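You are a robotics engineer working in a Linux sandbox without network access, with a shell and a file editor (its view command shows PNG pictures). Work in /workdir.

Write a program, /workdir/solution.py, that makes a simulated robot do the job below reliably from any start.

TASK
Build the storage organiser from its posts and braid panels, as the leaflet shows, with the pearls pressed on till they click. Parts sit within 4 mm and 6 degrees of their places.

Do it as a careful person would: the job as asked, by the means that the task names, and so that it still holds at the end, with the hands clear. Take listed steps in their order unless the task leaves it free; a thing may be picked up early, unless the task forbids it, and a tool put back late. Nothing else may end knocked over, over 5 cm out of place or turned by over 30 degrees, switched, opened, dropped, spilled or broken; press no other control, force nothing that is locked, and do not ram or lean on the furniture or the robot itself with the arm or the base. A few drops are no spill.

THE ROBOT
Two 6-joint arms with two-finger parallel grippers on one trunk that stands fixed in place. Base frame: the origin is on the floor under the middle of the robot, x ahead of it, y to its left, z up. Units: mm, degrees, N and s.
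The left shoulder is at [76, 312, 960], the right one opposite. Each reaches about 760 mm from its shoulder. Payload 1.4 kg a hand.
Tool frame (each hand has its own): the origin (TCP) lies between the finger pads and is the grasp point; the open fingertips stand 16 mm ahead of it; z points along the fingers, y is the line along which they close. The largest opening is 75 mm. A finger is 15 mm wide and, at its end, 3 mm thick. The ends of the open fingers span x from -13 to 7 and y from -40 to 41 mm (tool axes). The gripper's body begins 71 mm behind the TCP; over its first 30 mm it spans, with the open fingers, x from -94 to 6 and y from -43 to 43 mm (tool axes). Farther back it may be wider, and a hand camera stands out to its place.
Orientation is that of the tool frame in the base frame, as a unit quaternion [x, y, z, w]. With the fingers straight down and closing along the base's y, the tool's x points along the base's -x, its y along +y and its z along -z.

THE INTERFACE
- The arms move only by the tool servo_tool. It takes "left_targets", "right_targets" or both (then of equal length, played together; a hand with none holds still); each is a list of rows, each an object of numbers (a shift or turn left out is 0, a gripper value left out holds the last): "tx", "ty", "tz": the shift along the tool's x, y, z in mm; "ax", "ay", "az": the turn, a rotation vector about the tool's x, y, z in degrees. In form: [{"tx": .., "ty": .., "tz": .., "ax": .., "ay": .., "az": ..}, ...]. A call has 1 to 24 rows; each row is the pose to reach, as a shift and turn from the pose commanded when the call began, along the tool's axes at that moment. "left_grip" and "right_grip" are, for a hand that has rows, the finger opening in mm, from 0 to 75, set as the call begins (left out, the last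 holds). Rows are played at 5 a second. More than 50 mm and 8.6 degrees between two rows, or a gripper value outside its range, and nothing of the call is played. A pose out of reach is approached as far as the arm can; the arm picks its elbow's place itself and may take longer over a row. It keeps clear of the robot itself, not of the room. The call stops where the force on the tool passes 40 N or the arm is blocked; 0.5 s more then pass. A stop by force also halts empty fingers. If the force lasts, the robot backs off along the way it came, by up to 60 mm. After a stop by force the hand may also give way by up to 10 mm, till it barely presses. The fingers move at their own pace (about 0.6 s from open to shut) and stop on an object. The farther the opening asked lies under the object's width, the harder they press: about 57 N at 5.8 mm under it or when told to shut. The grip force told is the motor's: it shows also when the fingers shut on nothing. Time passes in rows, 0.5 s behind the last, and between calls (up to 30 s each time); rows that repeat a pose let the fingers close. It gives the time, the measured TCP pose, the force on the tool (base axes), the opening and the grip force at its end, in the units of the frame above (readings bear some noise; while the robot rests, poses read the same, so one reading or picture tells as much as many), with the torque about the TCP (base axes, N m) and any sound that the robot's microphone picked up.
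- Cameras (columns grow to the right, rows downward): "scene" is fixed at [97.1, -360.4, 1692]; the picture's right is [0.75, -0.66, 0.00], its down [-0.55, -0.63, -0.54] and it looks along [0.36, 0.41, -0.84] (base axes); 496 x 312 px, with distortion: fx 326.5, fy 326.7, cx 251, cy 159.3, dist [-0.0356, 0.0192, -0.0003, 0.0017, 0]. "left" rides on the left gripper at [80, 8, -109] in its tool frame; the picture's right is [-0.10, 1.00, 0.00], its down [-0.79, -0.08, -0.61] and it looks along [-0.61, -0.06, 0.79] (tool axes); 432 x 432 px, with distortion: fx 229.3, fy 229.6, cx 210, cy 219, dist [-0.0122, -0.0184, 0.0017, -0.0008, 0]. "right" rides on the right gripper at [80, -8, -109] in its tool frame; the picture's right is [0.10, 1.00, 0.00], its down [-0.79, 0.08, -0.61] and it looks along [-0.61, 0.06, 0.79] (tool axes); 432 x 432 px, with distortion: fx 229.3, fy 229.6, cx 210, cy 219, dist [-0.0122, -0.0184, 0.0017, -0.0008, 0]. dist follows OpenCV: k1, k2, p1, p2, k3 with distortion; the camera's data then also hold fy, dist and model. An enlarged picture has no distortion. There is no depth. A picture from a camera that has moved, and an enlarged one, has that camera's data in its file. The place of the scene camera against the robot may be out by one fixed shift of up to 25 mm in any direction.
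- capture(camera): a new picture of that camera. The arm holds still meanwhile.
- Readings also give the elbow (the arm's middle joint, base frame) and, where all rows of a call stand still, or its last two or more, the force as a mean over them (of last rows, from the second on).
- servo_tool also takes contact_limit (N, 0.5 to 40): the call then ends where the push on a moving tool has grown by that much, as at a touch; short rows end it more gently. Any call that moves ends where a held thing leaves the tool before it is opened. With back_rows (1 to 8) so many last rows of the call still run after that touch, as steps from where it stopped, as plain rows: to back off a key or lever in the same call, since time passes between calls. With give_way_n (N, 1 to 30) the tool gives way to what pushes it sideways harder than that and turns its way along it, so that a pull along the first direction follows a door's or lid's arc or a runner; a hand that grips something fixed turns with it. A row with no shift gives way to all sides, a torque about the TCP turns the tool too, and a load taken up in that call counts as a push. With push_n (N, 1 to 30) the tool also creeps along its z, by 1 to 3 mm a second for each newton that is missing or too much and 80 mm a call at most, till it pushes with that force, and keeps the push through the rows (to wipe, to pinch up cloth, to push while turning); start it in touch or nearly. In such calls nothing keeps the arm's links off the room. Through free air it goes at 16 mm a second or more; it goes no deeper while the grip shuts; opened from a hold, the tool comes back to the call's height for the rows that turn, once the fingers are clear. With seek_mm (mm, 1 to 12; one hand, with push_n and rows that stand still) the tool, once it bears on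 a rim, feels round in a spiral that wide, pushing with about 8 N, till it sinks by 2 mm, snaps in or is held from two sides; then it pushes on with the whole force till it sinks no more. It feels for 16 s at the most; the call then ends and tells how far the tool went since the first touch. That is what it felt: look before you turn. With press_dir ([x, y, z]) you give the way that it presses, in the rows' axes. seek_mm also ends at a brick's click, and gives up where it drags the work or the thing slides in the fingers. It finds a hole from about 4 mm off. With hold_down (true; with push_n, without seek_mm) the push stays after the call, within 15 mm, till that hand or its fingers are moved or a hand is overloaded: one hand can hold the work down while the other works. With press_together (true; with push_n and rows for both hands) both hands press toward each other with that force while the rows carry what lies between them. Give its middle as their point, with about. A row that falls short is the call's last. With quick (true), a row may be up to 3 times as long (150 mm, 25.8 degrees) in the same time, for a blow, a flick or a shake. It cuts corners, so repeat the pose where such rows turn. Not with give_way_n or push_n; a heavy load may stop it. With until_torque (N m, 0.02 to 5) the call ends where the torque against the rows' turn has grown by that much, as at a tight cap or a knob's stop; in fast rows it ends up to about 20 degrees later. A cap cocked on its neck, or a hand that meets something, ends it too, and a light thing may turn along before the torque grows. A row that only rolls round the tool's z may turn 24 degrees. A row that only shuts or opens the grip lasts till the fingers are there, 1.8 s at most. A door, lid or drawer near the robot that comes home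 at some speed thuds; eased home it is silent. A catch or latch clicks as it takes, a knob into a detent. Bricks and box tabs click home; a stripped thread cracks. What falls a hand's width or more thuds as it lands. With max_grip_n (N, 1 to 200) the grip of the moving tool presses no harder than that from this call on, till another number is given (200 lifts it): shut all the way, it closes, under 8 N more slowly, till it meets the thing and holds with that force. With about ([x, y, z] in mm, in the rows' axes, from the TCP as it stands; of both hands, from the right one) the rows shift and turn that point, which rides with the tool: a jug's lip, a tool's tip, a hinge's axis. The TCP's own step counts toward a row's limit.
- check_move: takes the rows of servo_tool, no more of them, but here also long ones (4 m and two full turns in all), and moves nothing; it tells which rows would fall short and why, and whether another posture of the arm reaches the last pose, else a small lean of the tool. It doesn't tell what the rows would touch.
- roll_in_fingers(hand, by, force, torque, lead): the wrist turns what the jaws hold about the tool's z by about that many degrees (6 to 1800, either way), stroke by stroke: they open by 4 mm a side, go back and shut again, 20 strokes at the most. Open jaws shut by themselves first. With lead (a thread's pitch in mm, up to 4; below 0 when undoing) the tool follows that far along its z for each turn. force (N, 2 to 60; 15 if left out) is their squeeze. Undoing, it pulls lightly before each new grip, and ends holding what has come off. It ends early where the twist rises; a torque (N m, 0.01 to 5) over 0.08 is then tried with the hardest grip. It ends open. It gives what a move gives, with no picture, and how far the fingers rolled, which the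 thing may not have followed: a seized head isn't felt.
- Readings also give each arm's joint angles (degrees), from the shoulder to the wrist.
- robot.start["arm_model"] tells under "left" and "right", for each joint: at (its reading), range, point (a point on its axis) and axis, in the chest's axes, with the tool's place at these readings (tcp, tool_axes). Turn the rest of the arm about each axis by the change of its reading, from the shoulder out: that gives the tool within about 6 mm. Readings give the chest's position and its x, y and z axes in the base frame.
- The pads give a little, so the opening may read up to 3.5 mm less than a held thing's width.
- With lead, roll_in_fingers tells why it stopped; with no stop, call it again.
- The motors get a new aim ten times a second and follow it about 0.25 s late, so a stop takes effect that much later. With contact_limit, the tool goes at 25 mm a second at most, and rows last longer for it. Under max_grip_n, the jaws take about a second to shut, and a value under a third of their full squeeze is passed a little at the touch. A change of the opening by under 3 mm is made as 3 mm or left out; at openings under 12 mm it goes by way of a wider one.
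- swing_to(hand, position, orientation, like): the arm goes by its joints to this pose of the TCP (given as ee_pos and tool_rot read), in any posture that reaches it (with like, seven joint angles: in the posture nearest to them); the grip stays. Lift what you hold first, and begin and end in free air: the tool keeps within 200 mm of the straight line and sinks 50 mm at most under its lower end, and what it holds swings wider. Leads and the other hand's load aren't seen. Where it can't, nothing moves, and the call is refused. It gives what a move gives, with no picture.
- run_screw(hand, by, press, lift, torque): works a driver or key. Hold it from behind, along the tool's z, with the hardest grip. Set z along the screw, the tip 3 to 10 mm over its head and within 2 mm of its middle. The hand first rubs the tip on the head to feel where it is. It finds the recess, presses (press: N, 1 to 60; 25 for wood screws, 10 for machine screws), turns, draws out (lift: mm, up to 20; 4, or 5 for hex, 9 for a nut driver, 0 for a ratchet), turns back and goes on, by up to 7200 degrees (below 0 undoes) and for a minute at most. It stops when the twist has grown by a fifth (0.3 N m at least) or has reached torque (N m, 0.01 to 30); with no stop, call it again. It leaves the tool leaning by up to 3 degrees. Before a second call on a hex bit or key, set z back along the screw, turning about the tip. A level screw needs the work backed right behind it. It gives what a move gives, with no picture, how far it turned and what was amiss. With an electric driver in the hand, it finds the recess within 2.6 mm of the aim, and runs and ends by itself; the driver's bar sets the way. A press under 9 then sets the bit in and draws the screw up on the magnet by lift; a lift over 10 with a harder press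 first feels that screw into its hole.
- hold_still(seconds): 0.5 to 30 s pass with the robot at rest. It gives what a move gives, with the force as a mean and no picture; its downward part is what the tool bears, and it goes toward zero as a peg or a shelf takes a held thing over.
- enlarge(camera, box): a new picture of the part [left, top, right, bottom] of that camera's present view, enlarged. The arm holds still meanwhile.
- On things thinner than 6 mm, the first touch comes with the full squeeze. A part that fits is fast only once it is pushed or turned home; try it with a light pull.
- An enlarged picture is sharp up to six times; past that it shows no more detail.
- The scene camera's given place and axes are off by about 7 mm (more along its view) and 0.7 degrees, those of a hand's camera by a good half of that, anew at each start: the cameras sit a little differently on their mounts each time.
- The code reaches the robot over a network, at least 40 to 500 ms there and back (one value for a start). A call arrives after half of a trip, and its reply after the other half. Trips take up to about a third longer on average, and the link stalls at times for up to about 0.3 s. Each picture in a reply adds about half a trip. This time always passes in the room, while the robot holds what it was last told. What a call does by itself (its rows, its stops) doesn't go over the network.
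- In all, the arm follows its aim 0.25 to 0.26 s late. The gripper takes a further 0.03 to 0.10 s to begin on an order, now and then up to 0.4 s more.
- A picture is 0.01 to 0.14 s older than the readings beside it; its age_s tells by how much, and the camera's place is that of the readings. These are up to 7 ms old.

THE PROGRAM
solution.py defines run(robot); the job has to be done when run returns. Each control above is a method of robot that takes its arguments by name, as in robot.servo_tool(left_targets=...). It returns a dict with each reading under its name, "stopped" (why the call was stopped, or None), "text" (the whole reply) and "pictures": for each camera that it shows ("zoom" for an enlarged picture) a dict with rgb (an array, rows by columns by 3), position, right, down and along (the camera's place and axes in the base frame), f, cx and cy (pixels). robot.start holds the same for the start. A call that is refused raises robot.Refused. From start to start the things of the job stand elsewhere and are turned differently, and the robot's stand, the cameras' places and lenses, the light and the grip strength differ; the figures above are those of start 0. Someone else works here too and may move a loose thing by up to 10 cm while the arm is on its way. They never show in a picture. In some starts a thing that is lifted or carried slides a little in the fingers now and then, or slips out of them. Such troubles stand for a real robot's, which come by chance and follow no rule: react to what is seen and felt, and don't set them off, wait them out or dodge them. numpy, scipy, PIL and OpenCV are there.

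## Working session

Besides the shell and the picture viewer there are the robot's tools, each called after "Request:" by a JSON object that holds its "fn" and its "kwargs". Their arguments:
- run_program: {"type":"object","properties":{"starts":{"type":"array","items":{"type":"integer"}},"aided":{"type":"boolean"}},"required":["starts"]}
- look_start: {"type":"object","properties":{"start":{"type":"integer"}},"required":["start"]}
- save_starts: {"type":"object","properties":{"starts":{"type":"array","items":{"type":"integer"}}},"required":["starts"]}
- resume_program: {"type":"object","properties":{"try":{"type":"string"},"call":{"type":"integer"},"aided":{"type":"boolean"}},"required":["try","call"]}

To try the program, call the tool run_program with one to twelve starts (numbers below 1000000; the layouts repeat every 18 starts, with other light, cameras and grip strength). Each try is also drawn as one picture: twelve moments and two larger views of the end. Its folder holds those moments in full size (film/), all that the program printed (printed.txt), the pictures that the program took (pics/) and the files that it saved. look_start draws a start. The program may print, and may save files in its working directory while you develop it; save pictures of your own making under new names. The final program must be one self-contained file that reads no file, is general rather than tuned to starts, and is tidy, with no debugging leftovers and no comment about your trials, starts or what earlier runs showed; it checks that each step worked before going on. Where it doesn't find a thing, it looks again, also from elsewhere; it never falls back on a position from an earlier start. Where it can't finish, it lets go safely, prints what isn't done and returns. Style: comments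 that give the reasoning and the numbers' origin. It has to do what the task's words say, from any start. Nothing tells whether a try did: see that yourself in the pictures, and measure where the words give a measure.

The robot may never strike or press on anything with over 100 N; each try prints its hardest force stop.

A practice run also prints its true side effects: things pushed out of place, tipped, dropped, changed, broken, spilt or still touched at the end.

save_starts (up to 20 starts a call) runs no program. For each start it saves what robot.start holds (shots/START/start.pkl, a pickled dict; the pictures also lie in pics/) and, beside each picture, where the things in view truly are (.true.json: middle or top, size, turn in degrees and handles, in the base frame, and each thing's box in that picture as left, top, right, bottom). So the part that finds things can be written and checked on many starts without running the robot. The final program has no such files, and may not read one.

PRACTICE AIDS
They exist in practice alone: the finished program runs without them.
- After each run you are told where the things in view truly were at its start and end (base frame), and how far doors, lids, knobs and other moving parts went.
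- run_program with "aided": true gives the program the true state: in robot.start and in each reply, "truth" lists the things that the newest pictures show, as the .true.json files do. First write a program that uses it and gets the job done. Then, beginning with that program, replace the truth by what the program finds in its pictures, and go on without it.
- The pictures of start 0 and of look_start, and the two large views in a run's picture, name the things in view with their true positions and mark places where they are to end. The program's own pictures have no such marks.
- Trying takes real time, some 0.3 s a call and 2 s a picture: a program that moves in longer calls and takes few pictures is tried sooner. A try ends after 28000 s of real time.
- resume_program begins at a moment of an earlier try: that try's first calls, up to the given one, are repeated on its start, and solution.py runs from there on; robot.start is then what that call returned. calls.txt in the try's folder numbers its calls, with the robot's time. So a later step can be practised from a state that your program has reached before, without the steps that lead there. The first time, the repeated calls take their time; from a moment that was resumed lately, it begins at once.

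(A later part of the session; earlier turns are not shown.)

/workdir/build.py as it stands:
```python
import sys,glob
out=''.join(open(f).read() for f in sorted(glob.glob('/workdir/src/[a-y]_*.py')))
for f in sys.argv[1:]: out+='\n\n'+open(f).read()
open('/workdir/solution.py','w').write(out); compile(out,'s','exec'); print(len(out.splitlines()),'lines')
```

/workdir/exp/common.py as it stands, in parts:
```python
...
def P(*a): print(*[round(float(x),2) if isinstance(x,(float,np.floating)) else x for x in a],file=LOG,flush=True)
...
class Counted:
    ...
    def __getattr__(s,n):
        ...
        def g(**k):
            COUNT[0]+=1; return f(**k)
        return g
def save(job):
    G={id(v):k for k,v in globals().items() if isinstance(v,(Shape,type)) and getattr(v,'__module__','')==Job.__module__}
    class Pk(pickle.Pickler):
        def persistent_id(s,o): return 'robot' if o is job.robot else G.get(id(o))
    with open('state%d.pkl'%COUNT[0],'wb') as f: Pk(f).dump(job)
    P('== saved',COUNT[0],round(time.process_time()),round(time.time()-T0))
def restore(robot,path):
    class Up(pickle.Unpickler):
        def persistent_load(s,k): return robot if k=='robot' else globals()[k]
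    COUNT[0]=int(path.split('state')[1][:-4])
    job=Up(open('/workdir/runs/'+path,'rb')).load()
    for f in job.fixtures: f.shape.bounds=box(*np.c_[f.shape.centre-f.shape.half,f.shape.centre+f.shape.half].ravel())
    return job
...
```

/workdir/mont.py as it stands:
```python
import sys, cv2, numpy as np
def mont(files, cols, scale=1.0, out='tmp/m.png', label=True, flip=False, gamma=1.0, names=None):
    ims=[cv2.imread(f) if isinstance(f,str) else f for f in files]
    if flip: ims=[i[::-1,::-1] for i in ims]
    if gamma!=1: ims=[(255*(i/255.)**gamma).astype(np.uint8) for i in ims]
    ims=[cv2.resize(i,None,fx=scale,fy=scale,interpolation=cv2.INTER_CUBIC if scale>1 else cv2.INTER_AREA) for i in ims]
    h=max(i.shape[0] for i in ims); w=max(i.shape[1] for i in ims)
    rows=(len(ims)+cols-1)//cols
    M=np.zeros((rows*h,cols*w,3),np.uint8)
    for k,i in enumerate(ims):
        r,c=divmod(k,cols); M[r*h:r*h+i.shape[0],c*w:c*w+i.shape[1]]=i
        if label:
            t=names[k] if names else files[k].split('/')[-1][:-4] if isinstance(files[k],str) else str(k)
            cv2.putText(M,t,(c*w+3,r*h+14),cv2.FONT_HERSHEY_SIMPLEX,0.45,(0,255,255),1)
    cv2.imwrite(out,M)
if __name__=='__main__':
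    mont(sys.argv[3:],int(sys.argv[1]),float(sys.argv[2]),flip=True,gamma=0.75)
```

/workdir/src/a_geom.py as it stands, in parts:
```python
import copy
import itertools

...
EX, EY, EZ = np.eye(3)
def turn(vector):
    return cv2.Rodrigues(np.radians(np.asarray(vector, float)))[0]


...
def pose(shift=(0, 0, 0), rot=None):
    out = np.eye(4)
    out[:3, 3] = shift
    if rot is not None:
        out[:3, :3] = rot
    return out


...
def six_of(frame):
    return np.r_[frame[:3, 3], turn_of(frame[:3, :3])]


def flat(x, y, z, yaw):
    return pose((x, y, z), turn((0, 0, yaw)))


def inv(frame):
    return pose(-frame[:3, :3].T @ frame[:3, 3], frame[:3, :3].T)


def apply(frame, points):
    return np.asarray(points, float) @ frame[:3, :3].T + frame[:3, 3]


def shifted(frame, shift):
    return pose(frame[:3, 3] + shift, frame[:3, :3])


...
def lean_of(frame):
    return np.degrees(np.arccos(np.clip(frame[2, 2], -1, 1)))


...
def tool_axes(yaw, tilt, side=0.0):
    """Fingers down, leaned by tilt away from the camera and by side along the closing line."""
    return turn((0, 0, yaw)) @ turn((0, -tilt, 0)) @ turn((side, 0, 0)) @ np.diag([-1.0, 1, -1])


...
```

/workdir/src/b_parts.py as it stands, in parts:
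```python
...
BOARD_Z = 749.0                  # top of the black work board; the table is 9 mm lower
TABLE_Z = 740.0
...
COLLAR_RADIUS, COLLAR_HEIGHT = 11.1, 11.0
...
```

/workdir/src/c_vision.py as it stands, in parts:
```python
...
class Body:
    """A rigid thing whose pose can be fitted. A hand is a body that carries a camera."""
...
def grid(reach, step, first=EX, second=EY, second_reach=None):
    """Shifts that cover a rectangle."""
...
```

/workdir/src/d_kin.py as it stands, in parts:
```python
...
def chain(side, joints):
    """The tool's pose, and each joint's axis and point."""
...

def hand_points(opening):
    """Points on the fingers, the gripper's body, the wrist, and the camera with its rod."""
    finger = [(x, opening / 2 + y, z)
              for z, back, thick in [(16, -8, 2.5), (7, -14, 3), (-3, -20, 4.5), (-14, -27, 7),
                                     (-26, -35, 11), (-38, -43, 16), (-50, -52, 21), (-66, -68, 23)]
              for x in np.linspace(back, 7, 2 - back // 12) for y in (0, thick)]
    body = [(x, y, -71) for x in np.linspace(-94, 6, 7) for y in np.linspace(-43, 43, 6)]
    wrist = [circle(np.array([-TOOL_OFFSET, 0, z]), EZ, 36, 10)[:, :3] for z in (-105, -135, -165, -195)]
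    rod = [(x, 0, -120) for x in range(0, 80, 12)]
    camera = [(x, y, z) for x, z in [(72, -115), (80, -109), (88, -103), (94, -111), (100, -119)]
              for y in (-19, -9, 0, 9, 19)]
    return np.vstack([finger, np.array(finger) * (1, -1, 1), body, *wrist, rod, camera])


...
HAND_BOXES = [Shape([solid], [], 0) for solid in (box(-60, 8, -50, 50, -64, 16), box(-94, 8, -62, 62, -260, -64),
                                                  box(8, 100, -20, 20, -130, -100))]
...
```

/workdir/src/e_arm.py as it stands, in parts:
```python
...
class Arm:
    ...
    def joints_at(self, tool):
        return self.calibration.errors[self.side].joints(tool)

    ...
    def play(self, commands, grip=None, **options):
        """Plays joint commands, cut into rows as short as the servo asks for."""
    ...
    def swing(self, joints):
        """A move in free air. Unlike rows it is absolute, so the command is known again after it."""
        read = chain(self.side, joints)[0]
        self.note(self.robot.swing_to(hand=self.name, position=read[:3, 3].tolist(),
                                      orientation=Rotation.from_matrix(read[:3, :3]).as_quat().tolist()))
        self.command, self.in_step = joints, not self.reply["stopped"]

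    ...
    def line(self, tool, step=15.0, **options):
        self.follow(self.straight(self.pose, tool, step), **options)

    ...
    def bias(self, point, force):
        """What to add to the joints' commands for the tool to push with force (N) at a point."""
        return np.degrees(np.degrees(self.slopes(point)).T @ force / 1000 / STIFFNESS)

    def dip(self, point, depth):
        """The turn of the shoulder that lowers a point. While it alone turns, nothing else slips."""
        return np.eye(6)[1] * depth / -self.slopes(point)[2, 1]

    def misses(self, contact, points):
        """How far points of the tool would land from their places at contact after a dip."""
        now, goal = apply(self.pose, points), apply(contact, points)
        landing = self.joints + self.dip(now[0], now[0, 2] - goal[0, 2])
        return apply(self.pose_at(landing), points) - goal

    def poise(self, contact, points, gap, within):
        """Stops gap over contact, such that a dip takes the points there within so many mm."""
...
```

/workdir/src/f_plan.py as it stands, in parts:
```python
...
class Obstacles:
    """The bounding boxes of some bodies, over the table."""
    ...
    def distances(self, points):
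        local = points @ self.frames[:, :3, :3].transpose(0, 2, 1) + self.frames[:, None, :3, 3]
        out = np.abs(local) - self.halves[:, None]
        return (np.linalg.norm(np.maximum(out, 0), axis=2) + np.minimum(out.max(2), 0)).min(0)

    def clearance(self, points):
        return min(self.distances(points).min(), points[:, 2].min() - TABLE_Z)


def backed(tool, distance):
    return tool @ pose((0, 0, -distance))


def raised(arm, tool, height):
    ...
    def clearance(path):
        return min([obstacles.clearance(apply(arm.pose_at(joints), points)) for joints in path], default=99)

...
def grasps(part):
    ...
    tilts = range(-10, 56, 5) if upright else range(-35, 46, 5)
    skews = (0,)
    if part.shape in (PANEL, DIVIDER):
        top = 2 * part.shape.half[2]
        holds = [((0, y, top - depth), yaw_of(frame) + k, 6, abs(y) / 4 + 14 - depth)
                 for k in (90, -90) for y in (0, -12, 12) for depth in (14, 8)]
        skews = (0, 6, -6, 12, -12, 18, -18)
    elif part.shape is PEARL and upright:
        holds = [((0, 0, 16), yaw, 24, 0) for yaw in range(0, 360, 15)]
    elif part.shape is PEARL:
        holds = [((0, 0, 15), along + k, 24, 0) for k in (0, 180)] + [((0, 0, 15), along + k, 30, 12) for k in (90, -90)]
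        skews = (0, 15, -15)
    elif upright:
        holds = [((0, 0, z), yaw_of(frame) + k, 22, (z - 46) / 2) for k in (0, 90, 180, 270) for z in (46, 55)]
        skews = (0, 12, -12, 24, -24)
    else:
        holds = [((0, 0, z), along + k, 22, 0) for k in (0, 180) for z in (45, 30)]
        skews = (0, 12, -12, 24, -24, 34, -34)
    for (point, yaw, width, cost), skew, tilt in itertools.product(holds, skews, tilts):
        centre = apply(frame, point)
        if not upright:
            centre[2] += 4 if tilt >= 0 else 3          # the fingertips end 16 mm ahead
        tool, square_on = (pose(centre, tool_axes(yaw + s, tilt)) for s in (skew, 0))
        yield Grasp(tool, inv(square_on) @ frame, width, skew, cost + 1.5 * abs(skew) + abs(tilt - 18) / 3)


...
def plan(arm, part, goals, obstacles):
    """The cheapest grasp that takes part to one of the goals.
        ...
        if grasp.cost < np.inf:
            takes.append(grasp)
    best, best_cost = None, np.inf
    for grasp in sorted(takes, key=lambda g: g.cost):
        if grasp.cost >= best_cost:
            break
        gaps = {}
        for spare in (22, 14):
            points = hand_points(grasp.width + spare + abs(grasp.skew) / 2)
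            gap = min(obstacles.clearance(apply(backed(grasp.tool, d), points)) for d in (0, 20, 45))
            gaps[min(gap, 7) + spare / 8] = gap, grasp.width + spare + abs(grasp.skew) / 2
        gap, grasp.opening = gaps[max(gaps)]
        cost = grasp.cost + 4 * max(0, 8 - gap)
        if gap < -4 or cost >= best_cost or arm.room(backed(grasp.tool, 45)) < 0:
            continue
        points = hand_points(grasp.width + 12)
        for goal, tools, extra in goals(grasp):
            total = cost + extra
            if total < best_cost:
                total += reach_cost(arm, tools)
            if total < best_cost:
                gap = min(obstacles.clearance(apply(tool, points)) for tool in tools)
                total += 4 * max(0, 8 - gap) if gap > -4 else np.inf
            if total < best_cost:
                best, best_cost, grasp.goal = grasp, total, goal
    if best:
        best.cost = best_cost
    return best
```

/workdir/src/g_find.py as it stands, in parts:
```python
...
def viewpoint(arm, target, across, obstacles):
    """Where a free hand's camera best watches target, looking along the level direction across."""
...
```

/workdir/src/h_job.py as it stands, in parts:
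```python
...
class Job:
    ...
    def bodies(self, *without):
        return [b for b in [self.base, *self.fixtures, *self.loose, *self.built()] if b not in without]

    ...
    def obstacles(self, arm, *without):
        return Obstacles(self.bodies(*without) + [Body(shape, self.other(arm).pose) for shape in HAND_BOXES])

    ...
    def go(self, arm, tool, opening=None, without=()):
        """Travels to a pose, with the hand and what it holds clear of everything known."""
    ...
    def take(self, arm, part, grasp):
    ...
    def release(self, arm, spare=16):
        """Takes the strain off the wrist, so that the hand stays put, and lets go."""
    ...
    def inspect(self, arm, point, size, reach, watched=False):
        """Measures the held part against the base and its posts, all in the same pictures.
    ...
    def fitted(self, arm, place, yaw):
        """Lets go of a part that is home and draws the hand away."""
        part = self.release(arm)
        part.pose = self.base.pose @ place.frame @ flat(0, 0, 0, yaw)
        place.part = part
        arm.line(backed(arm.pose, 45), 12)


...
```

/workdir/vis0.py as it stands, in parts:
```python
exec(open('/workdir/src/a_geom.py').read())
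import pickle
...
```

Request:
{"fn": "resume_program", "kwargs": {"try": "016_start0", "call": 132}}

```text
start 0: the program ran to its end; ended at 339 s after 92 calls; force stops 0; side effects: none; picture: runs/018_start0/film.png
truly, at the start (base frame, mm): organiser base middle [500.0, 0.0, 757.0], turned -90.0 degrees; corner post middle [550.0, 411.0, 792.0], turned 36.0 degrees; corner post middle [649.0, 318.0, 783.0], turned -102.0 degrees; dark post middle [426.0, 285.0, 788.0], turned -13.0 degrees; dark post middle [504.0, 392.0, 788.0], turned -25.0 degrees; corner post middle [331.0, 265.0, 792.0], turned 146.0 degrees; corner post middle [611.0, 387.0, 792.0], turned 40.0 degrees; braid panel middle [580.0, -210.0, 780.0], turned -90.0 degrees; braid panel middle [515.0, -335.0, 780.0], turned -90.0 degrees; braid panel middle [450.0, -210.0, 780.0], turned -90.0 degrees; braid panel middle [385.0, -335.0, 780.0], turned -90.0 degrees; braid panel middle [450.0, -335.0, 780.0], turned -90.0 degrees; braid panel middle [515.0, -210.0, 780.0], turned -90.0 degrees; handle divider middle [580.0, -335.0, 803.0], turned -90.0 degrees; pearl finial middle [441.0, 429.0, 761.0], turned 15.0 degrees; pearl finial middle [501.0, 348.0, 761.0], turned 123.0 degrees
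truly, at the end (base frame, mm): organiser base middle [414.0, -19.0, 757.0], turned -90.0 degrees; corner post middle [550.0, 411.0, 792.0], turned 36.0 degrees; corner post middle [649.0, 318.0, 783.0], turned -102.0 degrees; dark post middle [364.0, -19.0, 792.0], turned 0.0 degrees; dark post middle [504.0, 392.0, 788.0], turned -25.0 degrees; corner post middle [363.0, 81.0, 796.0], turned 90.0 degrees; corner post middle [611.0, 387.0, 792.0], turned 40.0 degrees; braid panel middle [580.0, -210.0, 780.0], turned -90.0 degrees; braid panel middle [515.0, -335.0, 780.0], turned -90.0 degrees; braid panel middle [364.0, 30.0, 796.0], turned -90.0 degrees; braid panel middle [385.0, -335.0, 780.0], turned -90.0 degrees; braid panel middle [450.0, -335.0, 780.0], turned -90.0 degrees; braid panel middle [515.0, -210.0, 780.0], turned -90.0 degrees; handle divider middle [580.0, -335.0, 803.0], turned -90.0 degrees; pearl finial middle [441.0, 430.0, 761.0], turned 15.0 degrees; pearl finial middle [501.0, 348.0, 761.0], turned 123.0 degrees
```

```bash
cd /workdir; cat runs/018_start0/log.txt | sed 's/array//g' | cut -c1-200
```

```text
   135 inspect [[1.0, 46.0], [0.92, 327.0], [0.91, 269.0], [0.93, 202.0]] [-0.8  0.7  0.1  0.  -0.   0.3]
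   138 inspect [[1.0, 50.0], [0.91, 295.0], [0.93, 289.0], [0.8, 194.0]] [ 1.  -0.5 -0.9  0.2 -0.  -0.5]
   146 inspect [[1.0, 40.0], [0.86, 257.0], [0.94, 238.0], [0.86, 193.0]] [-0.3 -0.2  0.3  0.   0.3  0.1]
   146 panel [-0.4  0.2 -0.3  0.2] [-1.5 -1.2] [-7.9 -7.9] [-8.  -7.6]
   147 panel home [-65.6 -65.9] [-1.4 -1.7  8.6]
== saved 153 8 61
46.46 0 46.0 225 [  12.3    0.    10.3   50.5 -121.9  -23.5] 130.0
[364.5  82.5 847.5  97.6  97.8 -45.4] [ 22.5  18.  124.   14.3  46.2 -56.8]
   156 refind 0.99 96 [-1.7  2.9  2.7  0.1  0.1 -9.4]
   159 took pearl 21.7 [-0.9 -0.6  0.3  0.2 -0.2  0. ]
   165 inspect [[1.0, 11.0], [0.96, 51.0], [0.93, 161.0], [0.98, 59.0]] [-0.6  1.   2.5 -0.3 -0.3  0.1]
  saw False [-1.5 -0.9 21.5] 0.51 [12.5 -0.1 10.1]
   167 inspect [[1.0, 11.0], [0.98, 43.0], [0.91, 294.0], [0.98, 110.0]] [ 0.1 -0.5 -0.3 -0.1 -0.   0. ]
  saw True [ 0.5 -1.1 22.1] 0.07 [12.7  0.   9.7]
== saved 167 12 95
case 2 0 [-0.1  0.5  0.1] [-0.1 -3.6 13.8]
  dip [ 0.7 -0.1  2.3] [-1.2 -0.2  1.6]
   172 inspect [[0.0, 0.0], [1.0, 1.0], [0.85, 160.0], [0.98, 109.0]] [ 0.8  2.3 -0.4  0.3  0.1 -0.1]
  saw True [0.  0.9 2.1] 1.31 [12.5 -0.1 10. ]
case -2 0 [0.1 0.2 0. ] [-0.1  0.6 12.4]
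  dip [0.7 4.2 2.8] [-0.2 -0.9  1.8]
   177 inspect [[1.0, 17.0], [1.0, 12.0], [0.9, 176.0], [1.0, 112.0]] [-0.   0.7  1.1 -0.3 -0.3  0.4]
  saw True [0.2 0.5 2.6] 0.5 [12.7 -0.1  9.7]
case 0 2 [-0.6 -0.1  0. ] [ 1.5 -0.7 12.1]
  dip [-1.7  0.7  8. ] [-1.4  0.7  5.6]
   184 inspect [[0.0, 0.0], [0.74, 35.0], [0.86, 238.0], [0.99, 109.0]] [ 3.5 -0.  -1.7  0.3  0.3  1.8]
  saw True [1.3 4.1 8.7] 1.6 [12.5 -0.1  9.9]
case 0 -2 [ 0.3 -0.1  0. ] [-2.5 -1.5 12.7]
  dip [-7.5 -0.   9.1] [-3.   0.7  7. ]
   189 inspect [[0.0, 0.0], [0.34, 33.0], [0.82, 244.0], [0.99, 111.0]] [2.  0.8 0.2 0.  0.1 1.4]
  saw True [-6.6  0.7  8.9] 1.62 [12.7 -0.1  9.6]
case 3 0 [0.4 0.1 0. ] [-0.3 -4.5 12. ]
  dip [-3.3 -3.1  8.5] [-0.5  1.   7.5]
   194 inspect [[0.0, 0.0], [0.15, 11.0], [0.84, 253.0], [0.98, 110.0]] [-0.8 -0.6 -0.  -0.1 -0.  -0.5]
  saw True [-4.8 -2.9  8.6] 1.17 [12.6 -0.1  9.8]
case 0 -3 [-0.5 -0.3  0. ] [-3.8 -0.8 13.1]
  dip [-7.1  0.6  8.9] [-2.3  0.7  6. ]
   199 inspect [[0.0, 0.0], [0.33, 31.0], [0.9, 266.0], [1.0, 112.0]] [ 1.3  0.5 -0.1  0.  -0.   0.6]
  saw True [-6.4  0.5  9. ] 1.1 [12.7 -0.1  9.6]
case 0 0 [-0.1  0.   0. ] [-0.4 -1.1 12.6]
  dip [-5.8  0.3  8.8] [-3.1  0.9  7. ]
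   204 inspect [[0.0, 0.0], [0.39, 40.0], [0.87, 256.0], [1.0, 112.0]] [ 1.   0.5  0.2  0.1 -0.   0.2]
  saw True [-4.1  0.7  8.7] 2.02 [12.6 -0.2  9.6]
== saved 204 17 177
F 3 [-6.5  0.5  8.2] [ 0.   2.  11.2] []
F 6 [-6.7  1.4  7.6] [-1.6  1.7 12.2] []
F 9 [-5.7  2.2  6.7] [ 1.   1.7 15.2] []
F 12 [-1.5  2.5  3.7] [ 0.5 -0.9 16.3] []
F 15 [-1.8  3.1  2.9] [-1.3  1.  20.1] []
F 18 [ 1.   3.9 -0.8] [-0.1 -2.5 18.6] []
F 21 [ 3.6  5.3 -3.1] [-0.1 -2.1 20.9] []
F 24 [ 4.4  5.9 -4.4] [ 1.  -3.1 20.9] []
F 27 [ 4.9  7.2 -6. ] [ 2.5 -4.4 21.7] []
F 30 [ 5.8  8.  -7.7] [ 3.5 -5.5 22.1] []
   216 inspect [[0.0, 0.0], [0.0, 0.0], [0.5, 57.0], [0.57, 52.0]] [-0.5  0.4 -2.  -0.2 -0.  -0.2]
  saw True [ 2.8  7.1 -3.4] 3.43 [12.  -0.2  8. ]
relaxed [-4.  -0.3  6.2] [-0.9 -0.7  5.3]
pulled [-5.6 -1.1  6.8] [-0.3  0.3  3. ]
   220 inspect [[0.0, 0.0], [0.3, 21.0], [0.89, 227.0], [0.72, 73.0]] [ 0.1  1.6  3.1 -0.2  0.1  0.3]
  saw True [-12.1   0.2   3.2] 3.68 [11.9 -0.2  8.2]
== saved 224 18 237
```

```bash
cd /workdir; python3 -c "
from mont import mont; import glob
d='runs/018_start0/'; mont([d+'d0%d%s.jpg'%(k,s) for s in 'ab' for k in (167,177,184,204)],4,0.65)"
```

```text
(no output)
```

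View /workdir/tmp/m.png

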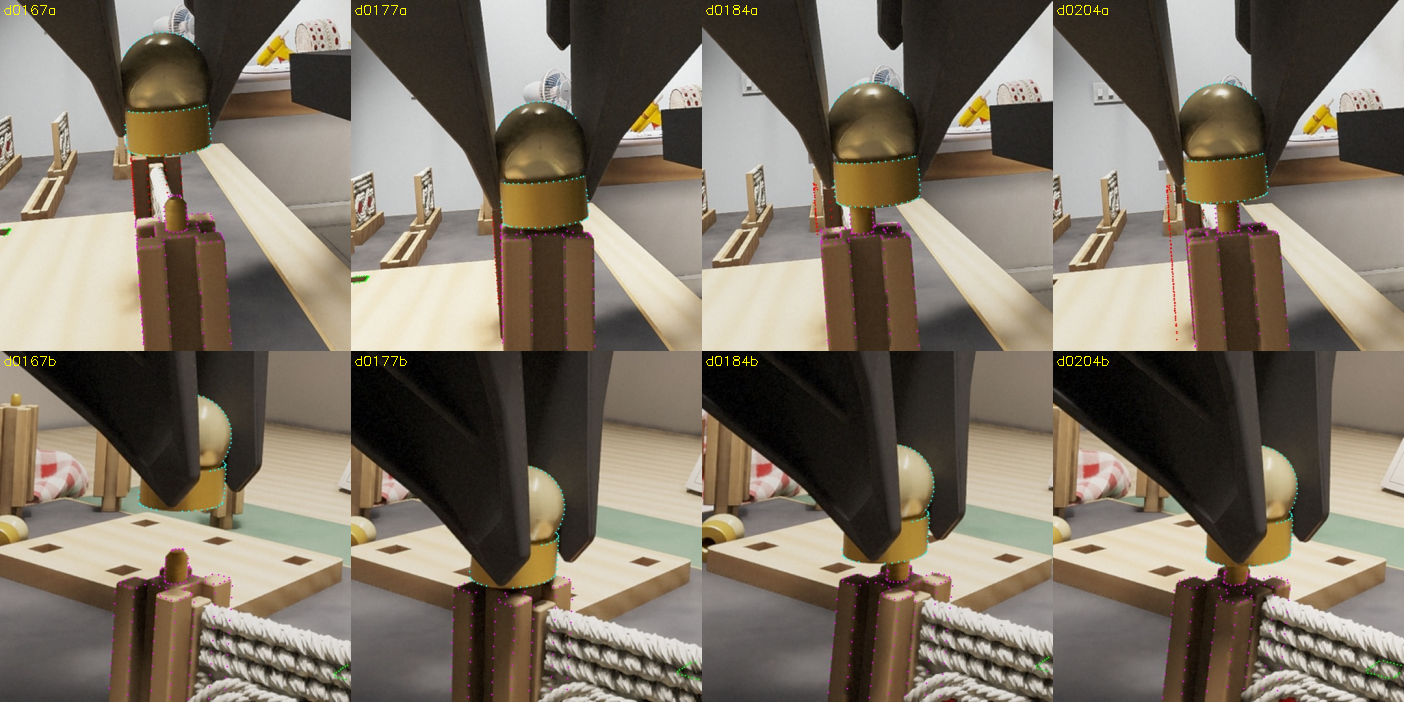

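```bash
cd /workdir
cat >> src/h_job.py <<'E'

    # ---- pearls

    def pearl_goals(self, arm, places):
        def goals(grasp):
            # A steep hand would have to press with its soft wrist.
            if lean_of(inv(grasp.held) @ pose(rot=turn((180, 0, 0)))) < 38:
                for place, yaw in itertools.product(places, range(0, 360, 15)):
                    tool = self.base.pose @ place.frame @ flat(0, 0, 0, yaw) @ inv(grasp.held)
                    if arm.room(tool) > 1:
                        lever = apply(inv(chain(arm.side, arm.joints_at(tool))[0]), chain(arm.side, arm.joints_at(tool))[2][3])
                        yield (place, yaw), [tool, shifted(tool, 30 * EZ)], np.hypot(*(tool[:2, :3] @ lever)) / 10
        return goals

    # ---- setting aside

    def free_spots(self, arm, part):
        """A few places on the board with room round them, at a handy distance from the shoulder."""
        spots = apply(self.board.pose, grid(120, 20, second_reach=400))
        room = Obstacles(self.bodies(part, self.board)).distances(spots + 5 * EZ) - np.hypot(*part.shape.half[:2])
        cost = np.abs(np.hypot(*(spots[:, :2] - (60, 300 * arm.side)).T) - 390) / 10 + np.maximum(60 - room, 0) / 2
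        cost[room < 20] = np.inf
        chosen = []
        while len(chosen) < 5 and cost.min() < np.inf:
            chosen.append((spots[cost.argmin()], cost.min()))
            cost[np.linalg.norm(spots - chosen[-1][0], axis=1) < 55] = np.inf
        return chosen

    def standing_goals(self, spots):
        """A pearl stands up by itself from a lean of 30 degrees; 14 are used."""
        def goals(grasp):
            closing = grasp.held[1, :3]
            for lean in (0, 7, -7, 14, -14):
                frame = pose(COLLAR_RADIUS * np.sin(np.radians(abs(lean))) * EZ, turn(lean * closing))
                if abs(closing[2]) < 0.2 and (frame @ inv(grasp.held))[2, 2] < -0.55:
                    for (spot, cost), yaw in itertools.product(spots, range(0, 360, 30)):
                        goal = flat(*spot, yaw) @ frame
                        yield goal, [goal @ inv(grasp.held), backed(goal @ inv(grasp.held), 35)], cost + abs(lean)
        return goals

    def set_down(self, arm, goal):
        tool = goal @ inv(arm.grasp)
        self.go(arm, shifted(tool, 20 * EZ))
        arm.line(shifted(tool, -3 * EZ), 4, rest=2)
        self.trace("set", None, [], six_of(inv(tool) @ arm.pose), arm.force)
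        part = self.release(arm, 24)
        part.pose = flat(*goal[:2, 3], BOARD_Z, 0)
        self.loose.append(part)
        arm.line(backed(arm.pose, 45), 10)
E
cat > exp/j6.py <<'E'
def run(robot):
    job=restore(Counted(robot),'018_start0/state153.pkl')
    A=job.left; part=job.loose[-3]; place=job.steps[4][3]; post=job.places[5].part
    t=time.time(); spots=job.free_spots(A,part); P(spots)
    g=plan(A,part,job.standing_goals(spots),Obstacles(job.bodies(part))); P(time.time()-t,g.cost,g.skew,g.opening,six_of(g.goal),lean_of(g.goal),lean_of(g.tool),lean_of(g.goal@inv(g.held)))
    job.take(A,part,g); job.set_down(A,g.goal); save(job)
    g=plan(A,part,job.pearl_goals(A,[place]),Obstacles(job.bodies(part))); P(g.cost,g.skew,g.opening,g.goal[1],six_of(g.held),lean_of(g.tool)); g.goal=g.goal[1]
    G=job.base.pose@place.frame; T=G@flat(0,0,0,g.goal)@inv(g.held); P(six_of(T),A.joints_at(T))
    job.take(A,part,g)
    W=viewpoint(job.right,G[:3,3],T[:3,1],Obstacles(job.bodies()+[Body(s,shifted(T,(0,0,h))) for s in HAND_BOXES for h in (0,60)]))
    job.go(job.right,W)
    def seat(h=0): return flat(*apply(post.pose,(0,0,66+h)),g.goal)
    def rel(): return apply(inv(post.pose)@A.pose@A.grasp,(0,0,0))-(0,0,66)
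    job.go(A,seat(25)@inv(A.grasp))
    def look(w=True,r=3,size=90):
        job.inspect(A,seat(10)[:3,3],size,r,w); P('  saw',w,rel(),lean_of(A.held.pose),A.grasp[:3,3])
    look(False,7,200); look(False,2); look(True,3); save(job)
    for ox,oy in [(0,2),(0,-2),(3,0),(-3,0),(0,0)]:
        C=lambda: shifted(seat(8),(ox,oy,0))@inv(A.grasp); pt=lambda:[A.grasp[:3,3]]
        A.poise(C(),pt(),5,1.5); look(False); 
        if np.abs(A.misses(C(),pt())[0,:2]).max()>.6: A.poise(C(),pt(),5,.6)
        P('case',ox,oy,A.misses(C(),pt())[0],rel())
        A.play([A.command+A.dip(G[:3,3],rel()[2]-4.5)]*3); P('  dip',rel(),A.force)
        A.line(seat(0)@inv(A.grasp),2,rest=1); P('  down',rel(),A.force)
        if ox or oy: A.line(seat(22)@inv(A.grasp),5)
    save(job)
    if rel()[2]<4:
      for F in (3,6,9,12,15,18,21,24,27,30):
        c=A.joints_at(seat(1)@inv(A.grasp))+A.bias(G[:3,3],-F*EZ)
        A.play([c]*3); P('F',F,rel(),A.force,[(k,v) for k,v in A.reply.items() if 'sound' in k])
        if 'click' in A.reply['text']: P(A.reply['text']); break
    A.play([A.joints_at(seat(0)@inv(A.grasp))]*2); P('relaxed',rel(),A.force); look()
    job.fitted(A,place,g.goal); save(job)
E
python3 build.py exp/common.py exp/j6.py
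cat > tmp/p3.py <<'E'
from lib import *
import time
job=restore('018_start0/state153.pkl'); A=job.left
for part in job.loose[-3:]:
    t=time.time(); spots=job.free_spots(A,part)
    g=plan(A,part,job.standing_goals(spots),Obstacles(job.bodies(part)))
    print(time.time()-t,g and (g.cost,g.skew,g.opening,six_of(g.goal),lean_of(g.goal),lean_of(g.tool),lean_of(g.goal@inv(g.held))))
print(spots)
E
python3 tmp/p3.py
```

```text
1612 lines
2.5673742294311523 (np.float64(92.73402877811614), 0, 46.0, array([396.65, 181.8 , 750.35,   0.  ,   7.  ,   0.  ]), np.float64(7.000000000000024), np.float64(155.0), np.float64(125.00000000000001))
1.352475643157959 None
1.3277711868286133 None
[(array([396.65, 181.8 , 749.  ]), np.float64(3.3199579007333058)), (array([396.82, 241.8 , 749.  ]), np.float64(4.8186842605172275)), (array([336.65, 181.97, 749.  ]), np.float64(8.922029452536833)), (array([417.1 , 341.74, 749.  ]), np.float64(9.341259863254725)), (array([357.27, 401.91, 749.  ]), np.float64(14.684118432462714))]
```

```bash
cd /workdir; python3 - <<'E'
s=open('src/f_plan.py').read()
s=s.replace('''        return min(self.distances(points).min(), points[:, 2].min() - TABLE_Z)
''','''        return min(self.distances(points).min(), points[:, 2].min() - TABLE_Z)

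    def hand_gap(self, tools, opening):
        """The least gap round a hand at these poses; its fingertips may come 5 mm nearer the table."""
        points = hand_points(opening)
        return min(self.clearance(apply(tool, points) + 5 * EZ * (points[:, 2:] > 0)) for tool in tools)
''')
s=s.replace('''        if not upright:
            centre[2] += 4 if tilt >= 0 else 3          # the fingertips end 16 mm ahead
        tool, square_on = (pose(centre, tool_axes(yaw + s, tilt)) for s in (skew, 0))
''','''        # The fingertips end 16 mm ahead, so a lying part is taken nearer to them.
        tool, square_on = (backed(pose(centre + 3 * EZ * (not upright), tool_axes(yaw + s, tilt)), 4 * (not upright))
                           for s in (skew, 0))
''')
s=s.replace("holds = [((0, 0, 16), yaw, 24, 0) for yaw in range(0, 360, 15)]","holds = [((0, 0, 19), yaw, 23, 0) for yaw in range(0, 360, 15)]")
s=s.replace("holds = [((0, 0, 15), along + k, 24, 0) for k in (0, 180)]","holds = [((0, 0, 16), along + k, 23, 0) for k in (0, 180)]")
s=s.replace('''            points = hand_points(grasp.width + spare + abs(grasp.skew) / 2)
            gap = min(obstacles.clearance(apply(backed(grasp.tool, d), points)) for d in (0, 20, 45))
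            gaps[min(gap, 7) + spare / 8] = gap, grasp.width + spare + abs(grasp.skew) / 2
''','''            opening = grasp.width + spare + abs(grasp.skew) / 2
            gap = obstacles.hand_gap([backed(grasp.tool, d) for d in (0, 20, 45)], opening)
            gaps[min(gap, 7) + spare / 8] = gap, opening
''')
s=s.replace('''        points = hand_points(grasp.width + 12)
''','')
s=s.replace("gap = min(obstacles.clearance(apply(tool, points)) for tool in tools)","gap = obstacles.hand_gap(tools, grasp.width + 12)")
open('src/f_plan.py','w').write(s)
s=open('src/d_kin.py').read()
s=s.replace("def hand_points(opening):","@functools.lru_cache(64)\ndef hand_points(opening):")
open('src/d_kin.py','w').write(s)
s=open('src/a_geom.py').read()
s=s.replace("import itertools","import functools\nimport itertools")
open('src/a_geom.py','w').write(s)
E
python3 tmp/p3.py; python3 build.py exp/common.py exp/j6.py
```

```text
0.47968530654907227 (np.float64(30.40667654064713), 0, 45.0, array([396.65, 181.8 , 749.  ,   0.  ,   0.  ,   0.  ]), np.float64(0.0), np.float64(145.0), np.float64(128.0))
0.8262457847595215 None
0.7886488437652588 None
[(array([396.65, 181.8 , 749.  ]), np.float64(3.3199579007333058)), (array([396.82, 241.8 , 749.  ]), np.float64(4.8186842605172275)), (array([336.65, 181.97, 749.  ]), np.float64(8.922029452536833)), (array([417.1 , 341.74, 749.  ]), np.float64(9.341259863254725)), (array([357.27, 401.91, 749.  ]), np.float64(14.684118432462714))]
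1618 lines
```

Request:
{"fn": "resume_program", "kwargs": {"try": "018_start0", "call": 153}}

```text
start 0: the program ran to its end; ended at 364 s after 69 calls; force stops 0; side effects: none; picture: runs/019_start0/film.png
truly, at the start (base frame, mm): organiser base middle [500.0, 0.0, 757.0], turned -90.0 degrees; corner post middle [550.0, 411.0, 792.0], turned 36.0 degrees; corner post middle [649.0, 318.0, 783.0], turned -102.0 degrees; dark post middle [426.0, 285.0, 788.0], turned -13.0 degrees; dark post middle [504.0, 392.0, 788.0], turned -25.0 degrees; corner post middle [331.0, 265.0, 792.0], turned 146.0 degrees; corner post middle [611.0, 387.0, 792.0], turned 40.0 degrees; braid panel middle [580.0, -210.0, 780.0], turned -90.0 degrees; braid panel middle [515.0, -335.0, 780.0], turned -90.0 degrees; braid panel middle [450.0, -210.0, 780.0], turned -90.0 degrees; braid panel middle [385.0, -335.0, 780.0], turned -90.0 degrees; braid panel middle [450.0, -335.0, 780.0], turned -90.0 degrees; braid panel middle [515.0, -210.0, 780.0], turned -90.0 degrees; handle divider middle [580.0, -335.0, 803.0], turned -90.0 degrees; pearl finial middle [441.0, 429.0, 761.0], turned 15.0 degrees; pearl finial middle [501.0, 348.0, 761.0], turned 123.0 degrees
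truly, at the end (base frame, mm): organiser base middle [414.0, -19.0, 757.0], turned -90.0 degrees; corner post middle [550.0, 411.0, 792.0], turned 36.0 degrees; corner post middle [649.0, 318.0, 783.0], turned -102.0 degrees; dark post middle [364.0, -19.0, 792.0], turned 1.0 degrees; dark post middle [504.0, 392.0, 788.0], turned -25.0 degrees; corner post middle [363.0, 81.0, 796.0], turned 91.0 degrees; corner post middle [611.0, 387.0, 792.0], turned 40.0 degrees; braid panel middle [580.0, -210.0, 780.0], turned -90.0 degrees; braid panel middle [515.0, -335.0, 780.0], turned -90.0 degrees; braid panel middle [363.0, 31.0, 796.0], turned -89.0 degrees; braid panel middle [385.0, -335.0, 780.0], turned -90.0 degrees; braid panel middle [450.0, -335.0, 780.0], turned -90.0 degrees; braid panel middle [515.0, -210.0, 780.0], turned -90.0 degrees; handle divider middle [580.0, -335.0, 803.0], turned -90.0 degrees; pearl finial middle [441.0, 430.0, 761.0], turned 15.0 degrees; pearl finial middle [501.0, 348.0, 761.0], turned 123.0 degrees
```

```bash
cd /workdir; cat runs/019_start0/log.txt | sed 's/array//g' | cut -c1-900
```

```text
[(([396.7, 181.8, 749. ]), np.float64(3.3199579007333058)), (([396.8, 241.8, 749. ]), np.float64(4.8186842605172275)), (([397.1, 341.8, 749. ]), np.float64(5.031525672419525)), (([357.2, 381.9, 749. ]), np.float64(8.170341965993988)), (([336.7, 182. , 749. ]), np.float64(8.922029452536833))]
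0.64 30.41 0 45.0 [396.7 181.8 749.    0.    0.    0. ] 0.0 145.0 128.0
   155 refind 0.99 94 [-3.4  0.9 -4.   0.5  0.3 -0. ]
   158 took pearl 22.1 [ 1.5 -1.3  1.1  0.4  0.7 -0. ]
   161 set [-5.1 -1.7  3.2 -0.2 -1.5 -0.4] [-2.7  1.5  6.3]
== saved 164 2 88
15.19 0 45.0 255 [   4.9    0.    18.4   21.6 -163.7   -2.8] 165.0
[364.5  82.5 850.5 119.4 119.6 -15.6] [ 36.5  26.1 101.7  43.7  79.2 -52.1]
   167 refind 1.0 98 [ 9.3 -1.3  2.4  0.1  0.1 -7.3]
   170 took pearl 21.6 [-0.8 -0.7  1.2  0.  -0.1  0.2]
   176 inspect [[1.0, 84.0], [0.92, 81.0], [0.9, 183.0], [0.98, 56.0]] [-0.3 -1.1  1.4 -0.2 -0.1  0.1]
  saw False [ 0.5 -0.2 21.8] 1.43 [ 5.7 -0.5 17.7]
   177 inspect [[0.0, 0.0], [0.98, 46.0], [0.97, 209.0], [1.0, 56.0]] [-0.2 -0.3  0.8 -0.  -0.1  0.1]
  saw False [ 0.3 -0.3 22. ] 0.88 [ 5.8 -0.3 16.8]
   179 inspect [[0.0, 0.0], [0.96, 46.0], [0.9, 347.0], [1.0, 100.0]] [ 0.4  0.5 -0.5 -0.  -0.   0.1]
  saw True [ 1.3 -0.3 23.1] 0.79 [ 6.  -0.3 16.2]
== saved 179 14 133
   181 inspect [[0.0, 0.0], [0.99, 115.0], [0.95, 154.0], [1.0, 55.0]] [ 0.8  1.7 -0.1  0.1  0.   0. ]
  saw False [-2.4 -1.6 13.2] 0.75 [ 5.8 -0.3 16.8]
case 0 2 [ 0.4 -0.2  0. ] [ 0.8 -1.7 12.9]
  dip [1.9 0.5 3.6] [-2.9  2.2  1.5]
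  down [-0.8  0.7  0.9] [ 1.1 -0.2  6.1]
   187 inspect [[0.0, 0.0], [0.96, 130.0], [0.97, 197.0], [1.0, 56.0]] [0.3 0.3 0.1 0.  0.  0. ]
  saw False [-3.1 -1.1 12.6] 1.09 [ 5.9 -0.3 16.7]
case 0 -2 [-0.1 -0.1  0. ] [-3.1 -1.1 12.6]
  dip [-1.2  0.5  4.9] [-1.2  0.7  0.9]
  down [0.1 0.  0.6] [ 2.2 -2.4  9.4]
   192 inspect [[0.0, 0.0], [0.99, 134.0], [0.98, 190.0], [1.0, 56.0]] [ 0.   0.3  0.3 -0.1 -0.  -0. ]
  saw False [-0.6 -4.6 13.2] 0.73 [ 5.9 -0.3 16.7]
case 3 0 [0.2 0.6 0. ] [-0.6 -4.6 13.2]
  dip [ 0.3 -3.5  6.7] [-2.5  2.   7.5]
  down [-1.1 -2.   6.1] [ 0.8  0.2 16.5]
   197 inspect [[0.0, 0.0], [0.95, 72.0], [0.93, 155.0], [1.0, 55.0]] [-0.  -0.1 -0.2  0.  -0.   0.2]
  saw False [-1.3  1.  13.2] 0.84 [ 5.9 -0.3 16.8]
case -3 0 [0.5 0.1 0. ] [-1.   1.1 13.3]
  dip [-0.2  2.4  5.2] [-1.  -0.4  1. ]
  down [ 0.2 -1.   0.6] [-4.   2.2  4.4]
   203 inspect [[0.0, 0.0], [0.98, 86.0], [0.98, 183.0], [1.0, 55.0]] [ 0.3 -0.5 -0.3  0.   0.   0.2]
  saw False [-0.4 -0.9 13.6] 0.69 [ 5.9 -0.3 16.7]
case 0 0 [ 0.5 -0.2  0. ] [-1.4 -1.8 13.2]
  dip [0.5 0.7 4.1] [-2.5  1.6  1.4]
  down [ 0.5 -0.4  1.2] [ 1.6 -1.7  4.5]
== saved 206 16 187
F 3 [ 0.3 -0.2  0.9] [-2.8  1.9  3.1] []
F 6 [0.5 0.  0.7] [-1.3 -0.3  3.8] []
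F 9 [0.7 0.4 0.5] [-0.1  0.5  8.3] []
F 12 [-0.1  1.3  0.1] [-1.2  1.2 11. ] []
F 15 [ 0.4  1.4 -0. ] [-0.6  0.7 11.4] []
F 18 [ 1.   1.4 -0.6] [-1.1  1.1 15.1] []
F 21 [ 1.3  1.9 -1.5] [ 2.1 -2.2 17.8] []
F 24 [ 1.7  1.8 -1.9] [-0.5  0.2 17.7] []
F 27 [ 1.9  2.  -2.2] [ 0.1 -0.8 19.3] []
F 30 [ 3.3  4.2 -3.4] [ 1.7 -1.7 21.2] []
relaxed [ 0.5 -0.2  0.2] [-1.4  0.2  2.2]
   219 inspect [[0.0, 0.0], [0.95, 81.0], [0.95, 209.0], [0.99, 74.0]] [-0.2  0.6  0.2 -0.   0.   0. ]
  saw True [ 0.3 -0.4  0.3] 1.73 [ 5.6 -0.2 16.6]
== saved 222 17 219
```

```bash
cd /workdir; tail -20 runs/019_start0/calls.txt | cut -c1-200; python3 - <<'E'
from lib import *
job=restore('019_start0/state222.pkl'); print(job.left.reply['text']); print(list(job.left.reply))
d='runs/019_start0/'; mont([d+'d0167a.jpg',d+'d0219a.jpg',d+'d0219b.jpg'],3,0.85)
E
```

```text
203 338.4 s enlarge
204 340.9 s servo_tool
205 342.2 s servo_tool
206 343.9 s servo_tool
207 345.2 s servo_tool
208 346.5 s servo_tool
209 347.8 s servo_tool
210 349.2 s servo_tool
211 350.5 s servo_tool
212 351.8 s servo_tool
213 353.2 s servo_tool
214 354.5 s servo_tool
215 355.8 s servo_tool
216 357.1 s servo_tool
217 358.2 s servo_tool
218 358.5 s enlarge
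219 358.8 s enlarge
220 360.4 s servo_tool
221 362.3 s servo_tool
222 363.9 s servo_tool
t: 363.9
left_ee_pos: [365.3, 91.6, 892.3]
left_tool_rot: [0.7, 0.703, -0.082, 0.095]
left_ft_force: [0.1, -1.9, -1.6]
left_torque: [-0.03, -0.02, 0.0]
left_width: 37.6
left_gripper_force: 0.1
left_joint angles: [34.7, 20.8, 0.0, 99.0, 51.0, 78.8, -54.1]
left_elbow: [153.0, 235.1, 1207.0]
right_ee_pos: [285.5, -55.6, 937.6]
right_tool_rot: [-0.136, 0.882, 0.089, 0.443]
right_ft_force: [0.0, -0.3, 0.1]
right_torque: [-0.03, 0.01, 0.08]
right_width: 21.4
right_gripper_force: 0.1
right_joint angles: [58.7, -14.9, 0.0, 140.2, 8.0, 120.2, 28.0]
right_elbow: [35.2, -341.2, 1215.1]
left joints allow a turn about the tool's z of: [60.0, -180.0]
chest position: [-0.0, -0.1, 959.9]
chest axes: [[1.0, 0.0, 0.0], [0.0, 1.0, 0.0], [0.0, 0.0, 1.0]]
['stopped', 'text', 't', 'left_ee_pos', 'left_tool_rot', 'left_ft_force', 'left_torque', 'left_width', 'left_gripper_force', 'left_joint angles', 'left_elbow', 'right_ee_pos', 'right_tool_rot', 'right_ft_force', 'right_torque', 'right_width', 'right_gripper_force', 'right_joint angles', 'right_elbow', "left joints allow a turn about the tool's z of", 'chest position', 'chest axes', 'pictures']
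```

View /workdir/tmp/m.png

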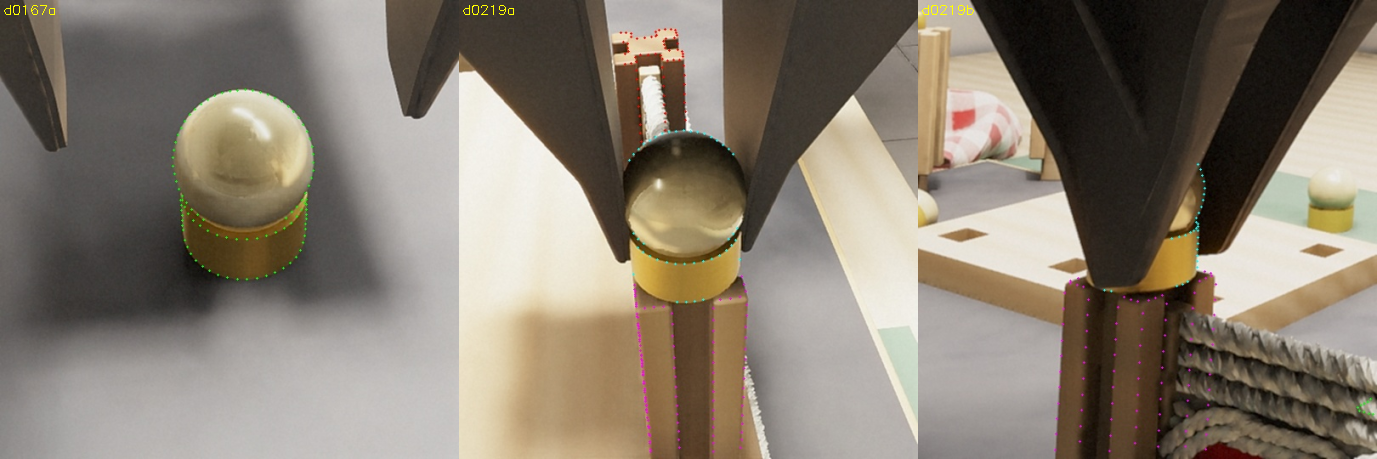

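```bash
cd /workdir; python3 - <<'E'
s=open('exp/common.py').read()
s=s.replace("            COUNT[0]+=1; return f(**k)","""            COUNT[0]+=1; r=f(**k)
            odd=[l for l in r['text'].split('\\n') if l and not l.startswith(('t:','left','right','chest'))]
            if odd and n not in ('capture','enlarge'): P('  !',COUNT[0],n,odd,[k for k in r if not k.startswith(('t','left','right','chest','pic','stop'))])
            return r""")
open('exp/common.py','w').write(s)
E
cat > exp/j7.py <<'E'
def run(robot):
    job=restore(Counted(robot),'019_start0/state206.pkl')
    A=job.left; place=job.steps[4][3]; post=job.places[5].part; G=job.base.pose@place.frame
    def seat(h=0): return flat(*apply(post.pose,(0,0,66+h)),255)
    def rel(): return apply(inv(post.pose)@A.pose@A.grasp,(0,0,0))-(0,0,66)
    def look(w=True,r=3,size=50):
        job.inspect(A,seat(5)[:3,3],size,r,w); P('  saw',w,rel(),lean_of(A.held.pose),A.grasp[:3,3])
    def pull():
        A.line(seat(8)@inv(A.grasp),2,rest=2); P('pulled',rel(),A.force); look()
        A.line(seat(0)@inv(A.grasp),2,rest=1); P('back',rel(),A.force)
    look()
    try:
      for F in (10,20,28,34,40,46,52):
        c=A.joints_at(seat(0)@inv(A.grasp))+A.bias(G[:3,3],-F*EZ)*(1,1,1,.8,.8,.8)
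        A.play([c]*5); P('F',F,rel(),A.force,A.command-A.joints)
        if 'click' in A.reply['text']: break
        if F==20: A.play([A.joints_at(seat(0)@inv(A.grasp))]*2); pull()
    except Trouble as e: P(e); A.swing(A.joints)
    A.play([A.joints_at(seat(0)@inv(A.grasp))]*2); P('relaxed',rel(),A.force); look()
    pull()
    job.fitted(A,place,255); save(job)
E
python3 build.py exp/common.py exp/j7.py
```

```text
1609 lines
```

Request:
{"fn": "resume_program", "kwargs": {"try": "019_start0", "call": 206}}

```text
start 0: the program ran to its end; ended at 375 s after 24 calls; force stops 0; side effects: none; picture: runs/020_start0/film.png
truly, at the start (base frame, mm): organiser base middle [500.0, 0.0, 757.0], turned -90.0 degrees; corner post middle [550.0, 411.0, 792.0], turned 36.0 degrees; corner post middle [649.0, 318.0, 783.0], turned -102.0 degrees; dark post middle [426.0, 285.0, 788.0], turned -13.0 degrees; dark post middle [504.0, 392.0, 788.0], turned -25.0 degrees; corner post middle [331.0, 265.0, 792.0], turned 146.0 degrees; corner post middle [611.0, 387.0, 792.0], turned 40.0 degrees; braid panel middle [580.0, -210.0, 780.0], turned -90.0 degrees; braid panel middle [515.0, -335.0, 780.0], turned -90.0 degrees; braid panel middle [450.0, -210.0, 780.0], turned -90.0 degrees; braid panel middle [385.0, -335.0, 780.0], turned -90.0 degrees; braid panel middle [450.0, -335.0, 780.0], turned -90.0 degrees; braid panel middle [515.0, -210.0, 780.0], turned -90.0 degrees; handle divider middle [580.0, -335.0, 803.0], turned -90.0 degrees; pearl finial middle [441.0, 429.0, 761.0], turned 15.0 degrees; pearl finial middle [501.0, 348.0, 761.0], turned 123.0 degrees
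truly, at the end (base frame, mm): organiser base middle [414.0, -19.0, 757.0], turned -90.0 degrees; corner post middle [550.0, 411.0, 792.0], turned 36.0 degrees; corner post middle [649.0, 318.0, 783.0], turned -102.0 degrees; dark post middle [364.0, -19.0, 792.0], turned 1.0 degrees; dark post middle [504.0, 392.0, 788.0], turned -25.0 degrees; corner post middle [363.0, 81.0, 796.0], turned 90.0 degrees; corner post middle [611.0, 387.0, 792.0], turned 40.0 degrees; braid panel middle [580.0, -210.0, 780.0], turned -90.0 degrees; braid panel middle [515.0, -335.0, 780.0], turned -90.0 degrees; braid panel middle [363.0, 31.0, 796.0], turned -89.0 degrees; braid panel middle [385.0, -335.0, 780.0], turned -90.0 degrees; braid panel middle [450.0, -335.0, 780.0], turned -90.0 degrees; braid panel middle [515.0, -210.0, 780.0], turned -90.0 degrees; handle divider middle [580.0, -335.0, 803.0], turned -90.0 degrees; pearl finial middle [441.0, 430.0, 761.0], turned 15.0 degrees; pearl finial middle [501.0, 348.0, 761.0], turned 123.0 degrees
```

```bash
cd /workdir; cat runs/020_start0/log.txt | sed 's/array//g' | cut -c1-400
```

```text
   208 inspect [[0.0, 0.0], [0.0, 0.0], [0.95, 145.0], [0.96, 93.0]] [ 0.6  1.7  0.2 -0.  -0.  -0.1]
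  saw True [ 0.7 -0.3  1.4] 1.12 [ 5.9 -0.2 16.3]
F 10 [-0.4  1.1  0.5] [-1.7  2.1  9.7] [0.  0.8 0.1 0.8 0.5 0.3]
  ! 210 servo_tool ['heard: snap'] ['heard']
F 20 [ 0.3  1.5 -1.2] [-1.1  1.6 15.2] [0.1 0.9 0.8 1.1 0.3 0.4]
pulled [-0.5 -0.5  7.4] [ 1.4 -0.5 -2.2]
   214 inspect [[0.0, 0.0], [0.0, 0.0], [0.8, 189.0], [0.76, 64.0]] [ 0.1 -0.1  0.7  0.   0.   0. ]
  saw True [-1.   0.   5.9] 1.03 [ 5.7 -0.3 17.1]
back [ 0.4  0.2 -0.4] [ 2.2 -2.4  0.3]
F 28 [ 3.   2.3 -3.6] [ 0.6 -1.4 20.2] [0.2 1.  1.  1.9 0.4 0.1]
F 34 [ 3.6  4.5 -4.9] [-0.3 -1.4 23.4] [0.  1.4 0.7 2.4 0.6 0.1]
F 40 [ 4.9  5.3 -7.5] [ 0.2 -0.5 24.2] [0.1 1.2 1.1 2.9 0.5 0.2]
F 46 [ 5.7  5.8 -8.9] [ 0.7 -3.  26. ] [0.1 1.4 1.2 3.2 0.7 0.2]
F 52 [ 5.9  6.2 -9.4] [-1.3 -1.1 32.2] [0.1 1.7 1.3 3.9 0.8 0.3]
relaxed [-0.5  0.5 -0.4] [-3.3  1.8  0.3]
   223 inspect [[0.0, 0.0], [1.0, 3.0], [0.85, 126.0], [0.97, 72.0]] [-0.6 -0.3  0.9 -0.  -0.  -0.2]
  saw True [-0.6  0.2 -0.6] 0.94 [ 5.9 -0.2 16.3]
pulled [-1.6  0.4  6.7] [ 0.  -0.6 -3.1]
   226 inspect [[0.0, 0.0], [0.0, 0.0], [0.9, 168.0], [1.0, 56.0]] [ 0.  -0.2  6.9  0.2  0.1  0. ]
  saw True [-0.  -0.   0.1] 1.31 [ 6.2 -0.  15.3]
back [-1.3  0.3 -0.8] [-3.4  2.4  0. ]
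== saved 230 4 168
```

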